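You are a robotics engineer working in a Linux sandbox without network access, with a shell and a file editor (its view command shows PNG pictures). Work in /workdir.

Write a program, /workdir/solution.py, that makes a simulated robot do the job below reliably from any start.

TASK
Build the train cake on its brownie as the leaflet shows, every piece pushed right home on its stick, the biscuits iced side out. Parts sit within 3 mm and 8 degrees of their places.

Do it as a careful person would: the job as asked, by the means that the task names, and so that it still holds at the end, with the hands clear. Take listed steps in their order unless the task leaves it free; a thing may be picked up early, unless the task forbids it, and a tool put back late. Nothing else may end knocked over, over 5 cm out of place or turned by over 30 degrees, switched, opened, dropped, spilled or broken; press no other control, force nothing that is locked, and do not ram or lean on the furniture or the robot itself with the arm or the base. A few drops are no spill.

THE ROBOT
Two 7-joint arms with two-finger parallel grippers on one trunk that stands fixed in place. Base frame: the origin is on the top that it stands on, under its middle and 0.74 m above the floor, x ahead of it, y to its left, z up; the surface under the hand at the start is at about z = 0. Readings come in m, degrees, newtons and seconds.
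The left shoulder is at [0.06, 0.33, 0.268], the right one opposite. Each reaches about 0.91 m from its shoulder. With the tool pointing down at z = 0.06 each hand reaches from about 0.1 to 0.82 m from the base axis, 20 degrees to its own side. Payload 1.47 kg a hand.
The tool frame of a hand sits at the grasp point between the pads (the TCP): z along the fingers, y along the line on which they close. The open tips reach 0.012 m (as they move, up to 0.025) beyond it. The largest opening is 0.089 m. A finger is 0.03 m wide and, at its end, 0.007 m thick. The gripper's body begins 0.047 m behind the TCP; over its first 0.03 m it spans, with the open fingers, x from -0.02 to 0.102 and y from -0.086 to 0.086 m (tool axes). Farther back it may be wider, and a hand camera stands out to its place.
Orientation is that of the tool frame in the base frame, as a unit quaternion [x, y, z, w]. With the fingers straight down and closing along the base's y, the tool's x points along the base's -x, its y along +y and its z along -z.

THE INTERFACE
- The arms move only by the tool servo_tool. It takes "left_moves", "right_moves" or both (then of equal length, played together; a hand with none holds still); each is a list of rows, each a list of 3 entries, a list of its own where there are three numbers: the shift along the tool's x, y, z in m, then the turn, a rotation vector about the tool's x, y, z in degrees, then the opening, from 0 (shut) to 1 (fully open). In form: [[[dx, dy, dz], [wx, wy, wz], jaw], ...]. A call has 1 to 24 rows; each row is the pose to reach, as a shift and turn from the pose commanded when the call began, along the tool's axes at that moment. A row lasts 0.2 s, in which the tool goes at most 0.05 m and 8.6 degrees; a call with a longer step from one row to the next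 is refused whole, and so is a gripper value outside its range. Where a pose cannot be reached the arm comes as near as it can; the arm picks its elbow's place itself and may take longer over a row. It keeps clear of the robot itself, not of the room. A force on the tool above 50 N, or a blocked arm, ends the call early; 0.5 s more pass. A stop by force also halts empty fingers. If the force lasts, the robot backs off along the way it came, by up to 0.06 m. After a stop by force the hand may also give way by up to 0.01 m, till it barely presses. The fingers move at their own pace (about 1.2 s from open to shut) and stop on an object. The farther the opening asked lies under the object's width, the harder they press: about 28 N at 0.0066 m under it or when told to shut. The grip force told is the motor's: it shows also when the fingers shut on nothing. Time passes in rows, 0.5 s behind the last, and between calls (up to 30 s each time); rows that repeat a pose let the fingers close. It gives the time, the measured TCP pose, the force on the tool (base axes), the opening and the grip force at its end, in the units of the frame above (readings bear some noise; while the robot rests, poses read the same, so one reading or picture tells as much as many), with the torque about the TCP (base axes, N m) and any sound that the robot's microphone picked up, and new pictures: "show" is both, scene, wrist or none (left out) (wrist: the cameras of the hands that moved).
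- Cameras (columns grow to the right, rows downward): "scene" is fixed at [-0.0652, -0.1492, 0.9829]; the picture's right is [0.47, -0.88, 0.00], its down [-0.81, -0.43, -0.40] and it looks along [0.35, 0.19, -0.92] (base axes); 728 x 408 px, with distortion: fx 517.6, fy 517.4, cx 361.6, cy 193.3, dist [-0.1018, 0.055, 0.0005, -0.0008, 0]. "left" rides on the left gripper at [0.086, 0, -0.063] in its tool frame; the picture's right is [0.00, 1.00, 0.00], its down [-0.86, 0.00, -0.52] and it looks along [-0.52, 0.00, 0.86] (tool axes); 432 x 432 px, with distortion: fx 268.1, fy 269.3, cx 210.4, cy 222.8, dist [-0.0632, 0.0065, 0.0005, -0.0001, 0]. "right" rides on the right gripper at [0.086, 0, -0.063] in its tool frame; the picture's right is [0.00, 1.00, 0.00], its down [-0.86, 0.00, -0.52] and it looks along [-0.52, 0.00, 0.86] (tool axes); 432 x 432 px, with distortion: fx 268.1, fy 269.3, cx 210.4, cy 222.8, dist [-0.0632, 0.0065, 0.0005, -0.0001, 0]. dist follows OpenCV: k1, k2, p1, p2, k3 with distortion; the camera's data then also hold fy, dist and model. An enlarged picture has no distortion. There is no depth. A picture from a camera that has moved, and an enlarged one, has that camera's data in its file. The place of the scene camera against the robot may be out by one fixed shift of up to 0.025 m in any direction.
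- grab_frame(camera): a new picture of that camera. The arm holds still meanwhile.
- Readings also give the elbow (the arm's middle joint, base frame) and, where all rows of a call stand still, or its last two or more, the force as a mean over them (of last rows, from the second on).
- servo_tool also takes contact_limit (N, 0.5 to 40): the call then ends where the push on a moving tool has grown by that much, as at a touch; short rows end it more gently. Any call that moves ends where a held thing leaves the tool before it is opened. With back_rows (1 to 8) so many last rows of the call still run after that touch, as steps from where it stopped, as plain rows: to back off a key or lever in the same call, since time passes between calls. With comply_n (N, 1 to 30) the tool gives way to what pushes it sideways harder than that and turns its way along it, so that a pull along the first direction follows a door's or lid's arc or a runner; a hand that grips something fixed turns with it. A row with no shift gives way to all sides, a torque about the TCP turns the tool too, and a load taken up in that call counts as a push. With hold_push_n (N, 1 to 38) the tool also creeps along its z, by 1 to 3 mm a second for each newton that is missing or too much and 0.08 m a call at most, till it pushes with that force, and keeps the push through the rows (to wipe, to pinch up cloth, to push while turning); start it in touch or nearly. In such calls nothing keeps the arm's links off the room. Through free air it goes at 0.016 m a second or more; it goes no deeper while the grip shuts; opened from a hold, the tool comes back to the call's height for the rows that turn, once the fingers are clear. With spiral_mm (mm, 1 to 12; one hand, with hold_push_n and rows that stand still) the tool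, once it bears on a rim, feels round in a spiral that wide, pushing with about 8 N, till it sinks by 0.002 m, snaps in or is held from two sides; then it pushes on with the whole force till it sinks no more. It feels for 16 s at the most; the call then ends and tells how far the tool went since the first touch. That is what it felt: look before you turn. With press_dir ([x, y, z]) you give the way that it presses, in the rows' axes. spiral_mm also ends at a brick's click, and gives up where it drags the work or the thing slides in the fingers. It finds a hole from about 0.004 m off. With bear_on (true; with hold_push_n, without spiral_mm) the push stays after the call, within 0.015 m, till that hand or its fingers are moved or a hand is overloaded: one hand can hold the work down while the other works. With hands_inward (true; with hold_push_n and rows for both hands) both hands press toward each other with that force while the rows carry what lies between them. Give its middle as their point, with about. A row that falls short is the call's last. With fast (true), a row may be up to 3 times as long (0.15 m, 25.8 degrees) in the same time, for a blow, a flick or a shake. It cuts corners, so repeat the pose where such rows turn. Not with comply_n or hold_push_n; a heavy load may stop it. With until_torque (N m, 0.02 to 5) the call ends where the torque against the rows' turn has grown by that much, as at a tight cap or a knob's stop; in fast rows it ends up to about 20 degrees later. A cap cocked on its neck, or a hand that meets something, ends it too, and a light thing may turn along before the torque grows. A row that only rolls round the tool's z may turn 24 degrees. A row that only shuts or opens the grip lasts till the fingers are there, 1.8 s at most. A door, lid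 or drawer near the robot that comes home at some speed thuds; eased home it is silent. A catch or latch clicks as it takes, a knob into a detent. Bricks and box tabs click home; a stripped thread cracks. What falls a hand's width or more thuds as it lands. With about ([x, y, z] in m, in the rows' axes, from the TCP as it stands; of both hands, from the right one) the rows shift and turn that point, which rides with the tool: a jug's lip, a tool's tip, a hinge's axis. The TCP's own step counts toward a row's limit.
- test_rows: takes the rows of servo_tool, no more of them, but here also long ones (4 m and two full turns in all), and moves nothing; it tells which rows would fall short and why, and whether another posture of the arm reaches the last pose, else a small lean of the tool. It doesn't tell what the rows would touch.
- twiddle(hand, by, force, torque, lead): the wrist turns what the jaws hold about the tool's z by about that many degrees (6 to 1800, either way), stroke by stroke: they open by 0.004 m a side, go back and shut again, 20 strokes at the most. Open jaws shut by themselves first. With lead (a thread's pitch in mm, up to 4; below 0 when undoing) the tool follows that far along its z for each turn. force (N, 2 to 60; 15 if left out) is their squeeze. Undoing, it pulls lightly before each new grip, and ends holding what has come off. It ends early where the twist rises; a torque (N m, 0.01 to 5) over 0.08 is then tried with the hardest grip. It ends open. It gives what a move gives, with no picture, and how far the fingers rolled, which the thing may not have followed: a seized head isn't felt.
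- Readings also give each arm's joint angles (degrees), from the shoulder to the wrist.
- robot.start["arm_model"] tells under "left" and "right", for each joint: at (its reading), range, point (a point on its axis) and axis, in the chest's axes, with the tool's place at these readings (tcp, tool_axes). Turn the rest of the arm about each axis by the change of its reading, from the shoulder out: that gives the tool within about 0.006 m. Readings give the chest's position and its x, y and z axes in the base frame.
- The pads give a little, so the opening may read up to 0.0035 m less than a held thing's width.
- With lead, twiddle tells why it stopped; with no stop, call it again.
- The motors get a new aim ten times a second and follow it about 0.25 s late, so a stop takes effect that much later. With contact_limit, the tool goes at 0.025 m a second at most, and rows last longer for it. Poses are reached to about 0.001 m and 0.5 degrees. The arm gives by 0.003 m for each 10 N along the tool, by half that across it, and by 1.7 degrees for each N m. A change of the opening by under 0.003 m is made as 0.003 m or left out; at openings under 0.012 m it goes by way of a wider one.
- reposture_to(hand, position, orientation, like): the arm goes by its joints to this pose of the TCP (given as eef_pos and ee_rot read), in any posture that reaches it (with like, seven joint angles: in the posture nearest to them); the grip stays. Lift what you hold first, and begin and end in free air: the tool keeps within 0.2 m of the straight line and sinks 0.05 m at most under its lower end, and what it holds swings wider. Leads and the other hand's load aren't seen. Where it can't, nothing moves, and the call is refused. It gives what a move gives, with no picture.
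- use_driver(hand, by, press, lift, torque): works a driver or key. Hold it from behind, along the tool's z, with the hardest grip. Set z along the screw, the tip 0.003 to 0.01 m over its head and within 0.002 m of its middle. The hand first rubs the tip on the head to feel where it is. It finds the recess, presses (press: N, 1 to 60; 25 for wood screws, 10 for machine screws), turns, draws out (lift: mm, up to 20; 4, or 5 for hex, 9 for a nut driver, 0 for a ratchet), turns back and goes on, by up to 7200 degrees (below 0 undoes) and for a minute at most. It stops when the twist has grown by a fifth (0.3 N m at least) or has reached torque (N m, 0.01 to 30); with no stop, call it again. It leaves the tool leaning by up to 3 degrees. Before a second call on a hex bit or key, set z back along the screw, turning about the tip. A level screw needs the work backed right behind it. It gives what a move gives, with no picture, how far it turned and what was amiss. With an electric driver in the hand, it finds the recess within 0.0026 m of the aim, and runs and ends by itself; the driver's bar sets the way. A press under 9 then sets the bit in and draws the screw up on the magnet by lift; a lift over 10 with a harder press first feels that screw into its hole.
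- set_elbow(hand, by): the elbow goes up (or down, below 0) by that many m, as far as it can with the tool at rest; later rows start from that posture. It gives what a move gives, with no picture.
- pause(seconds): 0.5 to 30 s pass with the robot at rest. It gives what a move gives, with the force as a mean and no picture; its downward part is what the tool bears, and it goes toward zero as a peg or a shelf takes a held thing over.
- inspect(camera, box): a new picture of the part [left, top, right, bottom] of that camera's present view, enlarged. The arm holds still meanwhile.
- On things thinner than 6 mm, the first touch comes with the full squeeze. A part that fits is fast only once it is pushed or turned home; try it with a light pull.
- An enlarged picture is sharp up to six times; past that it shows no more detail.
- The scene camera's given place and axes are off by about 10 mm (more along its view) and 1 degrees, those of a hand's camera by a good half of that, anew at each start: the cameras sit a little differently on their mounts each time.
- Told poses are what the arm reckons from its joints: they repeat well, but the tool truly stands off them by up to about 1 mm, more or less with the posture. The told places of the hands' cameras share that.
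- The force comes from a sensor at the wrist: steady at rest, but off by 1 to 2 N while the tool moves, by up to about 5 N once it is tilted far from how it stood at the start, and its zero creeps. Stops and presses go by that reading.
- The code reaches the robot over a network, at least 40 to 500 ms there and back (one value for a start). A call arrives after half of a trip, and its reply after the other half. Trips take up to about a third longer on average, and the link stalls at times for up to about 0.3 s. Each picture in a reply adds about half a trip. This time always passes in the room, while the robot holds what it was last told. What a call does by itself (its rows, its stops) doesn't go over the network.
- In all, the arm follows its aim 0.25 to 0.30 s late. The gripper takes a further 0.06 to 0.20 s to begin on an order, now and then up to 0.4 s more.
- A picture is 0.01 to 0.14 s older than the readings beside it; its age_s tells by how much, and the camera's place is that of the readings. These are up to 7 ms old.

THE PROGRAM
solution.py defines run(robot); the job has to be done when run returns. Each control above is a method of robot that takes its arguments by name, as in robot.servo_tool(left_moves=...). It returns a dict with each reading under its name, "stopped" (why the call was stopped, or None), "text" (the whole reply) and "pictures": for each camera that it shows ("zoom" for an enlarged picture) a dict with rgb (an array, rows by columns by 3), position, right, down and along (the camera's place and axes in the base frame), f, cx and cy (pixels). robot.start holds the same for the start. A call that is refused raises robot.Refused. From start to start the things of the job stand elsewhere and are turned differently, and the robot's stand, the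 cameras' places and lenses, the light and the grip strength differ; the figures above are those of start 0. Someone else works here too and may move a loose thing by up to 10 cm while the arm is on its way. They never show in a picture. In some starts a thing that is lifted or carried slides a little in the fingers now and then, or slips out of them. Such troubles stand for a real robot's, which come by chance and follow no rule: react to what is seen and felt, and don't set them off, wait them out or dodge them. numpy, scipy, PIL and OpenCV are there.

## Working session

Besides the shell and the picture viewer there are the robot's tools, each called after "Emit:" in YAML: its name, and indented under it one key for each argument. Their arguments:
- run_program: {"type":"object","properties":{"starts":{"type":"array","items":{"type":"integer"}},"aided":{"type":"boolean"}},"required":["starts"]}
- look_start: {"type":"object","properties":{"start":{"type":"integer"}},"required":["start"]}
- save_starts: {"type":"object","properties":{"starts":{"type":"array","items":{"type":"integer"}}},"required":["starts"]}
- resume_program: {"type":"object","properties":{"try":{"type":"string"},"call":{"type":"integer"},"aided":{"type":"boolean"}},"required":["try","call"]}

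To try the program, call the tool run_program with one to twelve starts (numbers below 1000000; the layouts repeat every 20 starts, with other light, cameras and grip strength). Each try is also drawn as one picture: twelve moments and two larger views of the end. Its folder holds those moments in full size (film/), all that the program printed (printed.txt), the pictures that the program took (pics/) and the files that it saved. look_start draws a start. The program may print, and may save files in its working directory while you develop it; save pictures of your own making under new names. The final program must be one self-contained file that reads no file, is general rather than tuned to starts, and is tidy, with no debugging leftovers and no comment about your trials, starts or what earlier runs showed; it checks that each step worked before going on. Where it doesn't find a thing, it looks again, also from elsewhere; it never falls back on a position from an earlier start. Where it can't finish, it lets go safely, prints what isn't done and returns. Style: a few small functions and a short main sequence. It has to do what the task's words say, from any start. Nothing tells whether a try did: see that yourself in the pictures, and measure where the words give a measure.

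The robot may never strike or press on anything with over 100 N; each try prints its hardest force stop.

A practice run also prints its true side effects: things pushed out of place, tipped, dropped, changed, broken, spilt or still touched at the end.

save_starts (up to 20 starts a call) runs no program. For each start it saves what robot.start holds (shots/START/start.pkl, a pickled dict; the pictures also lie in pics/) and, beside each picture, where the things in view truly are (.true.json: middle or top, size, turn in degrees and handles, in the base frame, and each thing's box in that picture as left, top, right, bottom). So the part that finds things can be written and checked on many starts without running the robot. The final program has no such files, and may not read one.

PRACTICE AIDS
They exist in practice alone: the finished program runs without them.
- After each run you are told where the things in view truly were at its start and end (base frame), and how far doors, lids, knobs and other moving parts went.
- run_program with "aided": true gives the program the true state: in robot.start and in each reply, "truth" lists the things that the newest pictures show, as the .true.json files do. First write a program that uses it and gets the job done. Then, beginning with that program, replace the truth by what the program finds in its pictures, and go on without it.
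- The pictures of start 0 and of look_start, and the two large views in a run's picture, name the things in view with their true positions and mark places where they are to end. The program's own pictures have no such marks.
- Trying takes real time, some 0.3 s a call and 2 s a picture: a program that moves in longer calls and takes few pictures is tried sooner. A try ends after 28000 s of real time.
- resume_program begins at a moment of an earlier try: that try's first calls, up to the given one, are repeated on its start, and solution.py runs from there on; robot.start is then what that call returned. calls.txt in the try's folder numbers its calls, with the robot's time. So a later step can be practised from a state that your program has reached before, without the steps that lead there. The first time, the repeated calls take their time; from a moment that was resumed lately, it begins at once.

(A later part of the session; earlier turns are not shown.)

```bash
cd /workdir && cat src/c_vision.py src/d_arm.py
```

```text
# ---------------------------------------------------------------- seeing

# Hue, its half width, and the ranges of saturation and value.
PAINTS = {'white': (0, 190, -1, 0.1, 0.28, 9), 'dark': (0, 190, -1, 9, -1, 0.33), 'hole': (0, 190, -1, 9, -1, 0.33),
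          'brown': (355, 33, 0.045, 9, -1, 0.68), 'blue': (215, 14, 0.14, 9, 0.1, 9), 'tan': (33, 7.5, 0.11, 9, 0.07, 9),
          'green': (128, 28, 0.14, 9, 0.08, 9), 'yellow': (54, 16, 0.12, 9, 0.2, 9), 'red': (0, 11, 0.17, 9, 0.15, 9),
          'pink': (338, 22, 0.06, 0.38, 0.42, 9), 'orange': (23.5, 6.5, 0.16, 9, 0.35, 9),
          'wafer': (34, 6, 0.2, 9, 0.07, 9), 'glass': (205, 25, 0.04, 0.45, 0.25, 9), 'pale': (0, 190, -1, 0.4, -1, 9)}


def hues(tones):
    return cv2.cvtColor(np.maximum((tones / 16) ** 2 - 6, 0.5) / 255, cv2.COLOR_RGB2HSV)


def has_paint(hsv, paint):
    """How well colours agree with a paint, from 0 to 1."""
    hue, width, s0, s1, v0, v1 = PAINTS[paint]
    h, s, v = np.moveaxis(hsv, -1, 0)
    margins = [(width - abs((h - hue + 180) % 360 - 180)) / (2 + width / 4),
               (s - s0) * 16, (s1 - s) * 12, (v - v0) * 10, (v1 - v) * 10]
    return np.prod([np.clip(margin + 0.5, 0, 1) for margin in margins], axis=0)


def white_balance(picture):
    """Channel gains that make the commonest colour, that of the table and the boards, grey."""
    rgb = cv2.blur(picture['rgb'][:280], (5, 5)).reshape(-1, 3).astype(float) + 1
    shares = (rgb / rgb.mean(1, keepdims=True))[(rgb.mean(1) > 70) & (rgb.max(1) < 245)]
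    return 1 / np.median(shares, axis=0)


def camera_pose(picture):
    axes = np.array([picture['right'], picture['down'], picture['along']]).T
    return pose(picture['position'], Rotation.from_matrix(axes).as_matrix())


def sample(image, uv):
    rows = uv.reshape(len(uv), -1, 2).astype(np.float32)
    found = cv2.remap(image, rows, None, cv2.INTER_LINEAR, borderMode=cv2.BORDER_REPLICATE)
    return found.reshape(uv.shape[:-1] + image.shape[2:])


class View:
    """A picture of a hand camera, freed of distortion and colour cast, with the hand that stands in it."""

    def __init__(self, picture, eye, balance, hand):
        rgb, self.f, self.middle = picture['rgb'], picture['f'], np.array([picture['cx'], picture['cy']]) - 0.5
        if 'dist' in picture:
            K = np.array([[self.f, 0, self.middle[0]], [0, self.f, self.middle[1]], [0, 0, 1]])
            told = K + np.diag([0, picture['fy'] - self.f, 0])
            rgb = cv2.undistort(rgb, told, np.array(picture['dist']), None, K)
        self.tone = cv2.GaussianBlur(np.sqrt(rgb * balance + 6, dtype=np.float32) * 16, (0, 0), 0.7)
        self.told, self.hand, self.masks = camera_pose(picture), hand, {}
        self.T = self.told @ eye

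    @property
    def eye(self):
        return self.T[:3, 3]

    def project(self, points):
        seen = apply(inv(self.T), points)
        return self.middle + self.f * seen[..., :2] / np.maximum(seen[..., 2:], MM)

    def painted(self, paint, uv):
        """How well the picture agrees with a paint at these pixels, from 0 to 1."""
        if paint not in self.masks:
            self.masks[paint] = (255 * has_paint(hues(self.tone), paint)).astype(np.uint8)
        return sample(self.masks[paint], uv) / 255

    def frames(self, uv):
        return ((uv > 4) & (uv < np.array(self.tone.shape[1::-1]) - 5)).all(-1)

    def shows(self, points, others):
        """Which points lie in the picture, hidden neither by the hand nor by the other things."""
        shown = self.frames(self.project(points))
        for thing in [*self.hand, *others]:
            rays, toward = points - self.eye, thing.centre - self.eye
            near = shown & (toward @ toward - (unit(rays) @ toward) ** 2 < thing.shape.radius ** 2)
            if near.any():
                shown[near] = thing.cast(self.eye, rays[near])[0] > 0.995
        return shown


def visible_edges(thing, view, others):
    """The thing's edge points that a view shows, their directions, and the paints on either side."""
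    points, tangents = thing.shape.outline(apply(inv(thing.T), view.eye))
    points, tangents = apply(thing.T, points), tangents @ thing.T[:3, :3].T
    sideways = np.cross(unit(points - view.eye), tangents)
    keep = view.shows(points, others) & (np.linalg.norm(sideways, axis=1) > 0.3)
    points, tangents, sideways = points[keep], tangents[keep], unit(sideways[keep]) * 0.4 * MM
    (near, left), (far, right) = [thing.cast(view.eye, unit(points + s - view.eye)) for s in (-sideways, sideways)]
    keep = np.maximum(near, far) > np.linalg.norm(points - view.eye, axis=1) - 1.2 * MM
    keep &= (left != right) | (not thing.shape.smooth)
    return points[keep], tangents[keep], left[keep], right[keep]


def match_edges(view, points, tangents, left, right, reach):
    """Looks across each edge point for the step between its paints. Gives directions, offsets (px) and weights."""
    uv = view.project(points)
    along = unit(view.project(points + 1e-4 * tangents) - uv)
    normal = along[:, ::-1] * [-1, 1]
    span = max(2, reach * view.f / np.median(np.linalg.norm(points - view.eye, axis=1)))
    steps = np.arange(-int(2 * span) - 6, int(2 * span) + 7) / 2
    lines = uv[:, None] + steps[:, None] * normal[:, None]
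    tones = sum(sample(view.tone, lines + k * along[:, None]) for k in (-1.5, 0, 1.5)) / 3
    hsv, agree = hues(tones), np.zeros((len(uv), len(steps) - 8))
    for paint in {*left, *right} - {''}:
        i = (left == paint) | (right == paint)
        mask, on_left, on_right = has_paint(hsv[i], paint), (left[i] == paint)[:, None], (right[i] == paint)[:, None]
        before, after = mask[:, :-8], mask[:, 8:]
        agree[i] += (1 * on_left - on_right) * (before - after) + 0.3 * before * after * (on_left & on_right | (paint == 'pale'))
    agree = np.clip(agree, -0.12, 1) + 0.15
    slope = np.linalg.norm(tones[:, 4:-2] - tones[:, 2:-4], axis=2)
    a, b, c, steps = slope[:, :-2], slope[:, 1:-1], slope[:, 2:], steps[4:-4]
    merit = np.minimum(b, 25) * agree * ((b >= a) & (b > c)) * np.exp(-0.6 * (steps / span) ** 2)
    best = np.arange(len(uv)), merit.argmax(1)
    offset = steps[best[1]] + 0.25 * (a - c)[best] / np.minimum((a - 2 * b + c)[best], -1e-6)
    weight = np.clip((b[best] - 2) / 8, 0, 1) * (merit[best] > 0) * agree[best]
    return normal, np.where(weight > 0, offset, 0), weight


def edge_misses(thing, view, others, reach):
    """For each edge point: how it moves with the thing and with the camera, its miss (m), weight and agreement."""
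    points, *edges = visible_edges(thing, view, others)
    if len(points) < 5:
        return np.zeros((0, 15))
    normal, offset, weight = match_edges(view, points, *edges, reach)
    seen = apply(inv(view.T), points)
    miss = offset * seen[:, 2] / view.f
    push = np.c_[normal, -(normal * seen[:, :2]).sum(1) / seen[:, 2]]
    outward = push @ view.T[:3, :3].T
    agrees = (weight > 0.1) & ((abs(miss) < 0.6 * MM) | (abs(offset) < 0.7))
    return np.c_[outward, np.cross(points - thing.T[:3, 3], outward), -push, -np.cross(seen, push), miss, weight, agrees]


def fit(thing, views, others, doubt, reaches, axes=np.eye(3), calibrate=False):
    """Moves a thing till its edges lie on those in the views. Gives it and the share of edges that agree.

    doubt holds how far it may be off, in mm along and degrees about the axes; reaches, how far (mm) each round
    looks. With calibrate, the camera's place on its hand is fitted too, and the views are moved with it.
    """
    both, prior, T = np.kron(np.eye(2), axes), np.diag([1e3 if calibrate else 1e16] * 12), thing.T
    prior[:6, :6] = both @ np.diag((doubt * np.repeat([MM, np.pi / 180], 3)) ** -2.0) @ both.T
    for reach in np.array(reaches) * MM:
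        table = np.vstack([np.zeros((0, 15))] + [edge_misses(thing.at(T), view, others, reach) for view in views])
        J, (miss, weight, agrees), x = table[:, :12], table[:, 12:].T, np.zeros(12)
        pull = prior @ np.r_[(thing.T - T)[:3, 3], rotvec(thing.T[:3, :3] @ inv(T[:3, :3])), np.zeros(6)]
        for width in np.array([1.5, 0.8, 0.5, 0.4, 0.4]) * reach:
            trust = weight / (1 + ((miss - J @ x) / width) ** 2) ** 2 / max(0.5 * MM, reach / 3) ** 2
            x = np.linalg.solve(prior + J.T @ (J * trust[:, None]), pull + J.T @ (trust * miss))
        T = pose(T[:3, 3] + x[:3], Rotation.from_rotvec(x[3:6]).as_matrix() @ T[:3, :3])
        for view in views * calibrate:
            view.T = view.T @ pose(x[6:9], Rotation.from_rotvec(x[9:]).as_matrix())
    return thing.at(T), agrees.sum() / max(len(agrees), min(len(thing.points) / 4, 100))


def fan(view, thing, n):
    """A square of n by n rays from the camera that covers a thing."""
    grid, (u, v) = np.linspace(-1.15, 1.15, n) * thing.shape.radius, across(unit(thing.centre - view.eye))
    return (thing.centre - view.eye + grid[:, None, None] * u + grid[:, None] * v).reshape(-1, 3)


def right_way_round(thing, views, others):
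    """How much better the colours suit a thing than the same thing flipped, where the two differ; from -1 to 1."""
    rival, votes = thing.at(thing.T @ thing.kind.flips[-1]), [0] * 8
    for view in views:
        rays = fan(view, thing, 120)
        (depth, paints), (_, rivals) = thing.cast(view.eye, rays), rival.cast(view.eye, rays)
        differ = np.flatnonzero((paints != rivals) & (paints != '') & (rivals != ''))
        points = view.eye + rays[differ] * depth[differ, None]
        shown = view.shows(points, others)
        for pair in set(zip(paints[differ][shown], rivals[differ][shown])):
            uv = view.project(points[shown & (paints[differ] == pair[0]) & (rivals[differ] == pair[1])])
            votes.extend(view.painted(pair[0], uv) - view.painted(pair[1], uv))
    return np.mean(votes)


def likeness(thing, views, others, shifts=np.zeros((1, 3))):
    """How well the views' colours agree with the thing, from -1 to 1, for each shift of it."""
    n = 26 if len(shifts) > 1 else 64
    sums = np.zeros((4, len(shifts)))
    for view in views:
        rays = fan(view, thing, n)
        depth, paints = thing.cast(view.eye, rays)
        on = paints != ''
        near = cv2.dilate(on.reshape(n, n).astype(np.uint8), np.ones((n // 7 | 1,) * 2)).ravel() > 0
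        points = view.eye + rays * np.where(on, depth, 1)[:, None]
        shown = near & view.shows(points, others)
        moved = view.project(thing.centre + shifts) - view.project(thing.centre)
        for paint in set(paints[shown]) - {'hole', 'pale'}:
            uv = view.project(points[shown & (paints == paint)]) + moved[:, None]
            weight = view.frames(uv) * (np.mean(paints[on] == paint) ** -0.35 if paint else 1) / n ** 2
            row = 0 if paint else 2
            sums[row] += (weight * view.painted(paint or thing.kind.paint, uv)).sum(1)
            sums[row + 1] += weight.sum(1)
    return sums[0] / (sums[1] + 0.06) - 0.7 * sums[2] / (sums[3] + 0.01)


def refine(guess, views, others):
    """Fits a resting thing from a rough guess, both ways round. Gives the better and its merit, from 0 to 1."""
    reaches = np.clip(0.45 * min(guess.shape.high - guess.shape.low) / MM, 4, 12) * np.array([1, 1, 0.7, 0.5, 0.3])
    reaches = np.r_[reaches, 1.2, 0.7]
    finds = [fit(guess.at(guess.T @ flip), views, others, (8, 8, 3, 4, 4, 15), reaches) for flip in guess.kind.flips]
    finds = [(thing, np.sqrt(quality * max(0, likeness(thing, views, others)[0]))) for thing, quality in finds]
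    finds.sort(key=lambda find: -find[1])
    if len(views) < 5 and finds[0][1] > .3: note('      flips', *[f[1] for f in finds], right_way_round(finds[0][0], views, others))
    close = len(finds) > 1 and finds[1][1] > 0.8 * finds[0][1]
    return finds[1 if close and right_way_round(finds[0][0], views, others) < 0 else 0]


def seeds(kind, rest, views, others, middle, span):
    """The places, within span of the middle, where the views agree best on the kind's paint."""
    centre = apply(rest, kind.heart)
    step = kind.shape.radius / 6
    x, y = np.meshgrid(*[np.arange(m - s, m + s, step) for m, s in zip(middle, span)])
    points = np.c_[x.ravel(), y.ravel(), np.full(x.size, centre[2])]
    painted, seen = np.zeros((2, x.size))
    for view in views:
        uv = view.project(points.reshape(x.shape + (3,)))
        shown = view.shows(points, [])
        painted, seen = painted + shown * view.painted(kind.paint, uv).ravel(), seen + shown
    share = painted / (seen + 0.7)
    for thing in others:
        share[share > 0.1] *= thing.distance(points[share > 0.1]) > 3 * MM
    share = cv2.GaussianBlur(share.reshape(x.shape), (0, 0), 2.2)
    peaks = np.flatnonzero((share == cv2.dilate(share, np.ones((7, 7)))) & (share > 0.08))
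    return points[peaks[np.argsort(-share.flat[peaks])[:12]]]


def facing(views, point, count):
    """The views that show a point best."""
    framing = [view for view in views if view.shows(point[None], [])[0]]
    return sorted(framing, key=lambda view: np.linalg.norm(view.eye - point))[:count]


def likeliest(guess, views, yaws, step):
    """The turn and shift of a guess that suits the views' colours best, and its likeness."""
    shifts, tries = np.array(list(itertools.product(range(-4, 5), range(-4, 5), [0]))) * step, []
    for yaw in yaws:
        turned = guess.at(pose(guess.heart) @ turn(EZ, yaw) @ pose(-guess.heart) @ guess.T)
        likes = likeness(turned, views, [], shifts)
        tries.append((turned.at(pose(shifts[likes.argmax()]) @ turned.T), likes.max()))
    return max(tries, key=lambda guess: guess[1])


def search(kind, views, others, middle=(0.38, 0), span=(0.28, 0.58), enough=0.53):
    """Looks for a kind of thing in its ways of resting, till a find has enough merit. Gives the best and its merit.

    A later, less usual way of resting has to suit the views clearly better than an earlier one.
    """
    best = None, 0
    for rest in kind.rests:
        rival = 1.12 * best[1]
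        guesses, yaws = [], range(0, 360, 360 if kind.round and abs(rest[2, 2]) > 0.99 else 20)
        for seed in seeds(kind, rest, views, others, middle, span):
            guess, near = Thing(kind.shape, pose(seed - apply(rest, kind.heart)) @ rest, kind), facing(views, seed, 5)
            guess, _ = likeliest(guess, near, yaws, kind.shape.radius / 7)
            guesses.append(likeliest(guess, near, (-10, -5, 0, 5, 10), kind.shape.radius / 25))
        guesses = [guess for guess, like in sorted(guesses, key=lambda guess: -guess[1])
                   if like > 0.2 and not guess.overlaps(others)]
        for guess in guesses[:4]:
            thing, merit = refine(guess, facing(views, guess.centre, 8), others)
            merit *= np.interp(abs(thing.heart - guess.heart)[2] / MM, (6, 14), (1, 0.7))
            if merit > max(best[1], rival) and not thing.overlaps(others):
                best = thing, merit
        if best[1] > enough:
            break
    return best


def search_brownie(views, others):
    """Looks for the brownie by the outline of its blue track. Gives the best find and its merit."""
    corner, step, finds = np.array([0.05, -0.5, 0.012]), 2 * MM, [(None, 0)]
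    points = corner + step * np.stack(np.meshgrid(range(300), range(500), [0]), -1)[:, :, 0]
    for view in views:
        uv = view.project(points)
        blue = (view.painted('blue', uv) * view.frames(uv) > 0.5).astype(np.uint8)
        blue = cv2.morphologyEx(blue, cv2.MORPH_CLOSE, np.ones((9, 9)))
        for contour in cv2.findContours(blue, cv2.RETR_EXTERNAL, cv2.CHAIN_APPROX_SIMPLE)[0]:
            middle, sides, angle = cv2.minAreaRect(contour)
            if abs(np.sort(sides) * step - (0.149, 0.238)).max() < 0.03:
                T = pose(np.r_[corner[:2] + np.array(middle) * step, 0]) @ turn(EZ, angle + 90 * np.argmax(sides))
                finds.append(refine(Thing(CHASSIS.shape, T, CHASSIS), views, others))
    return max(finds, key=lambda find: find[1])


def find_board(wheel, views, others):
    """The board in whose holder a large wheel stands."""
    x, y, _ = -wheel.T[:3, 2]
    T = pose(wheel.T[:3, 3] * [1, 1, 0]) @ turn(EZ, np.degrees(np.arctan2(y, x))) @ shift(80, 0, 0)
    views = facing(views, T[:3, 3], 8)
    finds = [fit(Thing(board_shape(side), T), views, others, (5, 5, 1, 0.3, 0.3, 4), (8, 6, 4, 3, 2, 1)) for side in (1, -1)]
    board, quality = max(finds, key=lambda find: find[1])
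    return board.at(upright(board.T)), quality


# ---------------------------------------------------------------- the arms

class Trouble(Exception):
    """A step did not go as planned."""


class Moved(Trouble):
    """A thing is no longer where it was seen."""


def hand_pose(position, azimuth, tilt=0):
    """Fingers down, the camera on the side of the azimuth, the hand leaning toward it by tilt."""
    return pose(position) @ turn(EZ, azimuth) @ turn(EY, tilt) @ turn(EX, 180)


def between(A, B, step):
    """Poses on the straight way from A to B, close enough together to be rows."""
    distance, degrees = apart(A, B)
    n = int(max(distance / step, degrees / 8)) + 1
    spin = rotvec(A[:3, :3].T @ B[:3, :3])
    return [pose(A[:3, 3] + (B - A)[:3, 3] * t, A[:3, :3] @ Rotation.from_rotvec(spin * t).as_matrix())
            for t in np.arange(1, n + 1) / n]


class Arm:
    """One arm with its camera. It may carry a load: a thing, held at a pose in the tool's frame."""

    def __init__(self, robot, side):
        self.robot, self.side, self.read = robot, side, robot.start
        self.column = np.array(robot.start['arm_model'][side]['point'][0]) * [1, 1, 0]
        self.sign = np.sign(self.column[1])
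        self.aim, self.jaw = self.T, float(self.get('opening'))
        self.lens = robot.start['pictures'][side]
        self.mount = pose(CAMERA, (inv(self.T) @ camera_pose(self.lens))[:3, :3])
        self.eye, self.balance, self.biases = np.eye(4), None, []
        self.load, self.held, self.width, self.refused = None, None, None, []
        self.parking = hand_pose(self.column + [0.15, self.sign * 0.32, 0.3], self.sign * 60)

    def call(self, control, **arguments):
        try:
            return getattr(self.robot, control)(**arguments)
        except self.robot.Refused as refusal:
            raise Trouble(str(refusal))

    def get(self, name):
        return np.array(self.read[f'{self.side}_{name}'])

    @property
    def T(self):
        return pose(self.get('eef_pos'), Rotation.from_quat(self.get('ee_rot')).as_matrix())

    def gripping(self):
        """Whether the fingers press on something. A light grip may not show in every reading."""
        for _ in range(4):
            if self.get('grasp_force') > 0.6:
                return True
            self.rest()
        return False

    def steady_grip(self):
        """Waits till the fingers stand still, and gives their mean force then."""
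        readings = []
        while len(readings) < 12 and (len(readings) < 4 or np.ptp(readings[-4:], axis=0)[0] > 0.5 * MM):
            self.rest()
            readings.append((self.get('opening'), self.get('grasp_force')))
        note('  grip', self.jaw * 1e3, *['%.1f/%.1f' % (a * 1e3, b) for a, b in readings])
        return np.mean(readings[-4:], axis=0)[1]

    def bulk(self):
        """Points on the hand and its load in the tool's frame, with their margins."""
        points, margins = hand_points(self.jaw)
        if self.load is None:
            return points, margins
        extra = self.load.at(self.held).points[::4]
        return np.r_[points, extra], np.r_[margins, np.full(len(extra), MM)]

    def strain(self, poses):
        """A rough measure of how awkward each tool pose is for this arm; infinite where it is of no use."""
        x, z, position = poses[..., :3, 0], poses[..., :3, 2], poses[..., :3, 3]
        lean = np.degrees(np.arccos(np.clip(-z[..., 2], -1, 1)))
        out = (position - 0.247 * z - self.column)[..., :2]
        side = (x + x[..., 2:] * (z - EZ) / (1.001 - z[..., 2:]))[..., :2]
        roll = np.degrees(np.arccos(np.clip((unit(side) * unit(out)).sum(-1), -1, 1)))
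        out = np.linalg.norm(out, axis=-1)
        strain = (lean / 25) ** 2 + (roll / 125) ** 6 + (np.maximum(0.21 - out, 0) / 0.019) ** 2 + (out / 0.6) ** 4
        berth = np.linalg.norm((position - self.column * [1, -1, 1])[..., :2], axis=-1)
        strain += (np.maximum(0.27 - berth, 0) / 0.025) ** 2
        useless = (lean > 72) | (roll > 165) | (out < 0.17) | (out > 0.72) | (berth < 0.2)
        for T in self.refused:
            useless |= (np.linalg.norm(position - T[:3, 3], axis=-1) < 0.025) & (x @ T[:3, 0] + z @ T[:3, 2] > 1.985)
        return np.where(useless, np.inf, strain)

    def bearing(self, position):
        x, y, _ = position - self.column
        return turn(EZ, np.degrees(np.arctan2(y, x)))

    def wrist(self, T):
        """The tool's lean and roll as seen from the arm's column; the last joint ends at a half turn of roll."""
        axes = (self.bearing(T[:3, 3]).T @ T)[:3, :3]
        lean = unit(np.cross(-EZ, axes[:, 2])) * np.arccos(np.clip(-axes[2, 2], -1, 1))
        x, y, _ = Rotation.from_rotvec(-lean).apply(axes[:, 0])
        return np.append(lean, np.degrees(np.arctan2(y, x)))

    def route(self, A, B, height):
        """Up from A, across at that height, keeping off the arm's own column, and down to B."""
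        ends = np.array([np.r_[T[:2, 3] - self.column[:2], max(T[2, 3], height), self.wrist(T)] for T in (A, B)])
        nearest = min(0.3, *np.hypot(ends[:, 0], ends[:, 1]))
        way = []
        for q in np.linspace(*ends, 7):
            q[:2] *= max(1, nearest / np.hypot(*q[:2]))
            lean = pose(0, Rotation.from_rotvec(q[3:6]).as_matrix())
            way.append(pose(self.column + q[:3]) @ self.bearing(self.column + q[:3]) @ lean @ hand_pose(0, q[6]))
        return way + [B]

    def rows(self, way):
        rows, last = [], np.zeros(3)
        for S in inv(self.aim) @ np.array(way):
            spin = np.degrees(rotvec(S[:3, :3]))
            last = min(spin, spin - 360 * unit(spin), key=lambda same: np.linalg.norm(same - last))
            rows.append([S[:3, 3].tolist(), last.tolist(), min(self.jaw / FULL_OPENING, 1)])
        return {f'{self.side}_moves': rows}

    def reaches(self, way):
        return 'fall short' not in self.call('test_rows', **self.rows(way))['text']

    def send(self, poses, **options):
        self.read = self.call('servo_tool', **self.rows(poses), **options)
        stopped = self.read['stopped'] or (None if within(self.T, poses[-1], 8, 4) else 'the arm fell short')
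        self.aim = self.T if stopped else poses[-1]
        if self.load:
            self.load.T = self.T @ self.held
        return stopped

    def move(self, *way, step=None, **options):
        """Goes through the poses and comes to rest. A soft load that only seems to have left is carried on."""
        step = step or (0.025 if self.load else 0.04)
        poses = [T for A, B in zip((self.aim,) + way, way) for T in between(A, B, step)] + [way[-1]] * 2
        for _ in range(len(poses) + 5):
            part, poses = poses[:24], poses[24:]
            stopped = self.send(part, **options)
            if stopped and 'left the tool' in stopped and (self.load is None or self.gripping()):
                poses = part[np.argmin([np.dot(apart(self.T, T), (400, 1)) for T in part]):] + poses
            elif stopped or not poses:
                break
        if stopped:
            self.refused += [way[-1]] * ('fell short' in stopped)
            raise Trouble(stopped)

    def set_jaw(self, opening):
        self.jaw = min(opening, FULL_OPENING)
        self.send([self.aim])

    def rest(self):
        self.read = self.call('pause', seconds=0.5)

    def look(self, thing=None):
        """A view from the hand's camera; if a thing is given, enlarged round it."""
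        if thing is None:
            picture = self.call('grab_frame', camera=self.side)['pictures'][self.side]
        else:
            size, f = self.lens['rgb'].shape[0], self.lens['f']
            x, y, depth = apply(inv(self.T @ self.mount @ self.eye), thing.centre)
            half = int(np.clip(f * (thing.shape.radius + 0.015) / depth, size / 10, size / 2))
            u, v = np.clip([self.lens['cx'] + f * x / depth, self.lens['cy'] + f * y / depth], half, size - half)
            box = [int(u) - half, int(v) - half, int(u) + half, int(v) + half]
            picture = self.call('inspect', camera=self.side, box=box)['pictures']['zoom']
        if self.balance is None:
            self.balance = white_balance(picture)
        hand = [Thing(hand_shape(float(self.get('opening'))), self.T)]
        if self.load not in (None, thing):
            hand.append(self.load.at(self.load.T))
        self.biases.append(picture['position'] - apply(self.T, CAMERA))  # the camera's told place against the tool's
        picture = dict(picture, position=picture['position'] - np.median(self.biases, axis=0))
        return View(picture, self.eye, self.balance, hand)

    def viewpoint(self, target, azimuth, tilt, distance):
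        """The tool pose that shows the target in the part of the picture which the fingers leave free."""
        T = hand_pose(0, azimuth, tilt)
        return pose(target - apply(T @ self.mount, unit(np.array([0, -0.23, 1])) * distance)) @ T
```

```bash
cd /workdir && cat src/g_job.py
```

```text
# ---------------------------------------------------------------- taking and leaving a piece

def grip(arm, piece, width):
    """Closes the fingers on a piece, which they bring to their middle."""
    for more in (0, 3.1, 6.2):
        arm.set_jaw(width - (piece.kind.squeeze + more) * MM)
        if arm.steady_grip() >= piece.kind.least:
            break
    if not arm.gripping():
        arm.set_jaw(width + 11 * MM)
        raise Trouble(f'the fingers found no {piece.kind.name}')
    arm.load, arm.held, arm.width = piece, inv(arm.T) @ piece.T, width
    arm.held[1, 3] -= apply(arm.held, piece.kind.heart)[1]


def release(arm):
    """Opens the fingers and draws them back from the piece."""
    arm.load = None
    arm.set_jaw(arm.width + 6 * MM)
    arm.move(arm.aim @ shift(0, 0, -45), step=0.01)


def come_down(scene, arm, T, thing):
    """Brings the hand to a pose near a thing, unless the thing is seen from above to have been moved."""
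    *way, _ = scene.way(arm, T)
    if apart(arm.aim, T)[0] > 0.06:
        scene.make_room(arm)
        arm.move(*way)
        scene.confirm(thing, arm.look(thing))
        arm.move(T, step=0.02)
    else:
        scene.travel(arm, T)


def close_in(arm, T):
    """Slides the open fingers round a piece. If their tips meet the ground just before, they stay a little higher."""
    try:
        arm.move(T @ shift(0, 0, -30), T, step=0.005, contact_limit=5)
    except Trouble:
        note('  touched', (arm.T - T)[:3, 3] * 1e3, arm.get('contact_force'))
        if apart(arm.T, T)[0] > 3 * MM:
            raise
        arm.move(lifted(arm.T, MM))


def take(scene, arm, piece, grasp):
    """Brings the hand over a piece, makes sure that it is still there, and grips it."""
    arm.set_jaw(grasp.width + 11 * MM)
    come_down(scene, arm, piece.T @ grasp.T @ shift(0, 0, -45), piece)
    view = arm.look(piece)
    piece.T, arm.aim = scene.confirm(piece, view), arm.T
    dump(view, [piece], scene.others(piece))
    try:
        close_in(arm, piece.T @ grasp.T)
        grip(arm, piece, grasp.width)
    except Trouble:
        arm.refused.append(piece.T @ grasp.T)
        arm.move(arm.aim @ shift(0, 0, -45), step=0.01)
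        raise


def sight_load(scene, arm):
    """Sees how the piece sits in the fingers. A hard one slides along them or downward; a soft one also swivels."""
    piece, closing = arm.load, arm.held[1, :3]
    squash = pose(0, np.eye(3) - piece.kind.soft * max(0, 1 - arm.get('opening') / arm.width) * np.outer(closing, closing))
    views, pads, finds = [arm.look(piece)], arm.T @ shift(0, 0, 18), []
    slides = [(0, 0, 0, 1.5), (0, 0, 0, 4), (0, 0, 0, 8), (0, 4, 0, 3), (0, 9, 0, 5), (0, -6, 0, 5)]
    if piece.kind.soft:
        slides += [(7, 0, 0, 5), (-7, 0, 0, 5)] + [(0, 0, angle, 6 if abs(angle) > 20 else 4) for angle in (12, -12, 28, -28)]
    doubt = (3 if piece.kind.soft else 0.15 + 2 * abs(arm.T[2, 0]), 0.5, 3, 2, 8, 2)
    for x, z, angle, reach in slides:
        guess = piece.at(pads @ shift(x, 0, z) @ turn(EY, angle) @ inv(pads) @ arm.T @ arm.held @ squash)
        finds.append(fit(guess, views, scene.others(), doubt, np.geomspace(reach, 0.5, 6), pads[:3, :3]))
        if finds[-1][1] > 0.88:
            break
    found, quality = max(finds, key=lambda find: find[1] + 0.04 * (find is finds[0]))
    note('  in hand', quality, len(finds), Thing(piece.shape, inv(arm.T) @ found.T @ inv(squash)), piece.at(arm.held), arm.get('grasp_force'))
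    dump(views[0], [found])
    if quality < 0.25 or not arm.gripping():
        raise Trouble(f'the {piece.kind.name} is not to be seen in the fingers')
    piece.T = found.T @ inv(squash)
    arm.held = inv(arm.T) @ piece.T
    if piece.kind.pegged and (quality < 0.6 or steepness(inv(arm.held)) > 0.87):
        raise Trouble(f'the stick of the {piece.kind.name} is not to be seen')


def pick_up(scene, piece, plan):
    """Takes and lifts a piece, then sees how it sits in the fingers, and which way round."""
    arm, piece.T = plan.arm, plan.places[0]
    take(scene, arm, piece, plan.grasp)
    arm.move(lifted(arm.aim, 0.035), step=0.005)
    sight_load(scene, arm)
    if piece.kind.front is not None:
        scene.accept(piece, piece, [arm.look(piece)])
        arm.held = inv(arm.T) @ piece.T


def feel_along(arm, home, axis, start, end, limit):
    """Slides the load along the axis from start to end, in mm before the tool pose home, till it meets limit (N).

    It gives way to what pushes it sideways. Returns how far out it stopped.
    """
    arm.rest()
    idle, give, out = arm.get('contact_force'), np.zeros(3), start
    while out > end:
        out = max(end, out - (1.5 if out < 3.5 else min(out - 3, 3 if start - out < 11 else 20)))
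        for _ in range(3):
            arm.move(pose(axis * out * MM + give) @ home)
            force = arm.get('contact_force') - idle
            push = force @ axis
            sideways = force - push * axis
            give += sideways * 0.25 * MM * (np.linalg.norm(sideways) > 1)
            note('    out', out, 'push', push, 'side', sideways, 'g', arm.get('grasp_force'), (arm.T - arm.aim)[:3, 3] * 1e3)
            if push < limit or np.linalg.norm(sideways) < max(1.5, 0.5 * push):
                break
        if push > limit:
            break
    note('  felt to', out)
    return out


def lay_down(scene, arm):
    """Lays the load down where there is room, if possible in the way from which it is best taken."""
    piece = arm.load
    if plan := choose_laying(scene, piece):
        home = plan.places[0] @ inv(arm.held)
    else:
        spot = roomy_spots(scene, piece)[0]
        home = hand_pose(0, np.degrees(rotvec(arm.bearing(spot)[:3, :3])[2]))
        home = pose(spot + [0, 0, 0.006 - apply(home, arm.bulk()[0])[:, 2].min()]) @ home
    scene.travel(arm, lifted(home, 0.04))
    arm.move(lifted(home, 0.006), step=0.005, contact_limit=5)
    feel_along(arm, lifted(home, -0.006), EZ, 12, -6, 1.2)
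    release(arm)


def free_hands(scene):
    """After trouble: lays down what a hand still holds, and notes where a lost piece will have fallen."""
    for arm in scene.arms:
        with contextlib.suppress(Trouble):
            if arm.load and arm.gripping():
                lay_down(scene, arm)
        with contextlib.suppress(Trouble):
            if arm.load and not arm.gripping():
                arm.load.T, arm.load.evidence = pose(arm.load.centre * [1, 1, 0]) @ arm.load.kind.rests[0], 0
                release(arm)
            scene.rise(arm)


# ---------------------------------------------------------------- the job

HOME = 1.5  # how far (mm) a piece may seem to stand off its seat


class Step:
    """A piece's seat on the brownie or the boiler (mm). It slides on against its own z, over a travel (mm).

    Let go of up to so many mm short of the seat, it still stays on.
    """

    def __init__(self, name, kind, on, position, attitude, travel, short):
        self.name, self.kind, self.on, self.seat = name, kind, on, shift(position) @ attitude
        self.travel, self.shorts = travel, (0, 0.68 * short, short)

    def base(self, scene):
        return next(thing for thing in scene.train if thing.kind is self.on)


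STEPS = [Step('front right wheel', SMALL, CHASSIS, (47, -42.7, 36.4), turn(EX, 90), 16.3, 8),
         Step('rear right wheel', LARGE, CHASSIS, (-57, -42.7, 42.4), turn(EX, 90), 16.3, 8),
         Step('front left wheel', SMALL, CHASSIS, (47, 42.7, 36.4), turn(EX, -90), 16.3, 8),
         Step('rear left wheel', LARGE, CHASSIS, (-57, 42.7, 42.4), turn(EX, -90), 16.3, 8),
         Step('right buffer', RING, CHASSIS, (91.1, -21, 38.1), turn(EY, 90), 19.4, 9.5),
         Step('left buffer', RING, CHASSIS, (91.1, 21, 38.1), turn(EY, 90), 19.4, 9.5),
         Step('boiler', BOILER, CHASSIS, (25, 0, 80.2), LEVEL, 22.4, 10),
         Step('boiler door', BISCUIT, BOILER, (56.8, 0, 2), turn(EY, 90), 16, 8),
         Step('cab', CAB, CHASSIS, (-60, 0, 56), LEVEL, 81.4, 10),
         Step('roof', ROOF, CHASSIS, (-60, 0, 124.3), LEVEL, 13.5, 6),
         Step('dome', GUMDROP, BOILER, (-27, 0, 25.8), LEVEL, 20, 12),
         Step('funnel', FUNNEL, BOILER, (27, 0, 26), LEVEL, 20, 12)]

BOILER_SEAT = next(step.seat for step in STEPS if step.kind is BOILER)


def sight_base(scene, base, views):
    """Corrects the place of the brownie or the boiler from views of it; tells whether it is still there."""
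    guess = base if base.kind is CHASSIS else base.at(scene.train[0].T @ BOILER_SEAT)
    finds = []
    for doubt, reaches in ((2, (5, 3, 2, 1.2, 0.7)), (8, (13, 10, 7, 4, 2, 1.2, 0.7))):
        finds.append(fit(guess, views, scene.others(base), (doubt, doubt, 0.7, 0.2, 0.2, 0.7 * doubt), reaches, base.T[:3, :3]))
        if finds[0][1] > 0.75:
            break
    found, quality = max(finds, key=lambda find: find[1] + 0.05 * (find is finds[0]))
    note('  base', quality, found, guess, [find[1] * 100 for find in finds])
    dump(views[0], [found], scene.others(base))
    if quality > 0.35:
        scene.put(base, found.T)
    return quality > 0.35


def line_up(scene, arm, step):
    """Brings the load before the tip of its stick. Gives the piece's seat, and how far short (mm) the hand must stop."""
    base = step.base(scene)
    for _ in range(5):
        for short in step.shorts:
            stop = seating(scene, arm.load, step, short)
            if plan := choose(scene, stop):
                break
        else:
            break
        place = inv(base.T) @ plan.places[0]
        planned = stop.path(base.T @ place @ inv(arm.held))[0]
        try:
            come_down(scene, arm, lifted(planned, 0.03), scene.train[0])
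            sight_load(scene, arm)
            if not sight_base(scene, base, [arm.look(base)]):
                raise Moved(f'the {base.kind.name} has been moved')
        except Moved:
            scene.locate(scene.train[0])
            continue
        before = stop.path(base.T @ place @ inv(arm.held))[0]
        if within(before, planned, 6, 6):
            arm.aim = arm.T
            arm.move(lifted(before, 0.03), before, step=0.005, contact_limit=5)
            return pose(-stop.axis * short * MM) @ base.T @ place, short
    raise Trouble(f'the {step.name} cannot be lined up')


def slide_on(scene, arm, step, home, axis, short):
    """Slides the load along its stick; tells whether it went on. A piece that can swivel is watched for a miss."""
    start, entered, held = step.travel + 5, step.travel - 6, arm.held
    try:
        if arm.load.kind.pegged:
            out = feel_along(arm, home, axis, start, entered, 2.3)
            sight_load(scene, arm)
            if out > entered or not within(arm.held, held, 4, 14):
                return False
            start = entered
        return feel_along(arm, home, axis, start, short or -3, 2.3) < step.travel - 7
    except Trouble:
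        if arm.gripping():
            arm.move(pose(axis * (step.travel + 5) * MM) @ home, step=0.004)
            raise
        return True


def push_on(scene, arm, step):
    """Puts the load on its stick, and lets go of it once it is as far on as the hand can bring it."""
    base, piece, start = step.base(scene), arm.load, step.travel + 5
    for _ in range(3):
        seat, short = line_up(scene, arm, step)
        seat = inv(base.T) @ seat
        sight_load(scene, arm)
        sight_base(scene, base, [arm.look(base)])
        home, axis, arm.aim = base.T @ seat @ inv(arm.held), (base.T @ step.seat)[:3, 2], arm.T
        if not within(pose(axis * start * MM) @ home, arm.T, 10, 10):
            continue
        arm.move(pose(axis * start * MM) @ home)
        if slide_on(scene, arm, step, home, axis, short):
            scene.loose.remove(piece)
            scene.train.append(piece)
            return release(arm)
        arm.move(pose(axis * start * MM) @ home, step=0.004)
    raise Trouble(f'the {step.name} does not go on')


def push_home(scene, piece, step, gap):
    """Grips a piece that stands off its seat by gap (mm) anew, sets it straight and pushes it home."""
    plan = choose(scene, seating(scene, piece, step))
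    if plan is None:
        raise Trouble(f'the {step.name} cannot be reached')
    arm, seat, axis = plan.arm, plan.places[0], (step.base(scene).T @ step.seat)[:3, 2]
    piece.T = min(piece.kind.alike(piece.T), key=lambda T: apart(T, seat)[1])
    take(scene, arm, piece, plan.grasp._replace(T=inv(piece.T) @ pose(axis * gap * MM) @ seat @ plan.grasp.T))
    try:
        if not piece.kind.soft:
            sight_load(scene, arm)
            arm.move(pose(piece.T[:3, 3], seat[:3, :3]) @ inv(arm.held))
        feel_along(arm, pose(-axis * gap * MM) @ arm.aim, axis, gap, -3, 3.2)
    finally:
        release(arm)


def standing_off(scene, piece, step, views, least):
    """How far (mm) a piece stands off its seat; infinite unless the least share of its edges shows it on its stick."""
    seat, others, finds = step.base(scene).T @ step.seat, scene.others(piece), []
    place = min(piece.kind.alike(seat), key=lambda T: apart(T, piece.T)[1])
    for gap, reach in ((0, 1.5), (0, 4), (4, 4), (8, 4), (12, 4)):
        guess = piece.at(pose(seat[:3, 2] * gap * MM) @ place)
        finds.append(fit(guess, views, others, (0.7, 0.7, 4, 3, 3, 2), np.geomspace(reach, 0.6, 5), seat[:3, :3]))
        if finds[-1][1] > 0.85:
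            break
    found, quality = max(finds, key=lambda find: find[1])
    note('  seated', step.name, quality, len(finds), inv(place) @ found.T)
    dump(views[0], [found], others)
    if quality < least:
        return np.inf
    piece.T = found.T
    return (inv(seat) @ found.T)[2, 3] / MM


def check_seat(scene, piece, step):
    """How far (mm) a piece stands off its seat: seen from where a hand is, and from better places if in doubt."""
    base, arm = step.base(scene), min(scene.arms, key=lambda arm: apart(arm.T, piece.T)[0])
    sight_base(scene, base, [arm.look(base)])
    gap = standing_off(scene, piece, step, [arm.look(piece)], 0.55)
    if gap > HOME:
        wide, close = zip(*[(arm.look(base), arm.look(piece)) for arm in scene.circle(piece.centre, 0.25, 2, piece)])
        if not sight_base(scene, base, wide):
            scene.locate(scene.train[0])
            raise Trouble('the brownie has been moved')
        gap = standing_off(scene, piece, step, close, 0.7 if piece.kind is GUMDROP else 0.45)
    return gap


def move_aside(scene, piece, start):
    """Lays a piece down at a roomy spot, if a hand can take it; tells whether it could."""
    if plan := choose_laying(scene, piece, start):
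        pick_up(scene, piece, plan)
        lay_down(scene, plan.arm)
    return plan is not None


def bring(scene, piece, step):
    """Puts a piece on its stick. Where no grasp serves for that, it lays the piece, or what is in the way, elsewhere."""
    scene.locate_with_neighbours(piece)
    start, end = taking(scene, piece), seating(scene, piece, step)
    for short in step.shorts:
        if plan := choose(scene, start, seating(scene, piece, step, short) if short else end):
            pick_up(scene, piece, plan)
            return push_on(scene, plan.arm, step)
    seat_free = choose(scene, end)
    if not (seat_free and move_aside(scene, piece, start)):
        crowded = piece.centre if seat_free else end.places[0, :3, 3]
        neighbour = min(set(scene.loose) - {piece}, key=lambda thing: thing.distance(crowded[None])[0], default=piece)
        scene.locate(neighbour)
        move_aside(scene, neighbour, taking(scene, neighbour))


def mount(scene, piece, step):
    """Works on a step till its piece is seen to be home."""
    for _ in range(8):
        try:
            if piece in scene.loose:
                bring(scene, piece, step)
            if piece in scene.train:
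                gap = check_seat(scene, piece, step)
                if gap <= HOME:
                    return
                if gap < np.inf:
                    push_home(scene, piece, step, gap)
                else:
                    scene.train.remove(piece)
                    scene.loose.append(piece)
        except Trouble as trouble:
            note('TROUBLE', trouble)
            free_hands(scene)
    raise Trouble(f'the {step.name} could not be put on')


def allot(scene):
    """The piece for each step: of two alike, the nearer one."""
    pieces = {}
    for step in STEPS:
        spare = [piece for piece in scene.loose if piece.kind is step.kind and piece not in pieces.values()]
        pieces[step] = min(spare, key=lambda piece: apart(piece.T, scene.train[0].T @ step.seat)[0])
    return pieces


def unseated(scene, pieces):
    """Looks at the train from both sides; gives the steps whose pieces do not seem to be home."""
    brownie = scene.train[0]
    views = [scene.glance(arm, brownie.centre, azimuth, 25, 0.3) for arm in scene.arms for azimuth in (40, 110)]
    sight_base(scene, brownie, views)
    return [step for step, piece in pieces.items() if standing_off(scene, piece, step, views, 0.35) > 2]


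def run(robot):
    scene, todo = Scene(robot), list(STEPS)
    try:
        scene.survey([step.kind for step in STEPS])
        pieces = allot(scene)
        for final in (False, True):
            while todo:
                note('=====', todo[0].name, scene.arms[0].read['time'], scene.arms[1].read['time'])
                mount(scene, pieces[todo[0]], todo[0])
                todo.pop(0)
            todo = [] if final else unseated(scene, pieces)
    except Trouble as trouble:
        print(f'Stopped: {trouble}. Not done: {", ".join(step.name for step in todo)}.')
    with contextlib.suppress(Trouble):
        free_hands(scene)
        scene.make_room()
```

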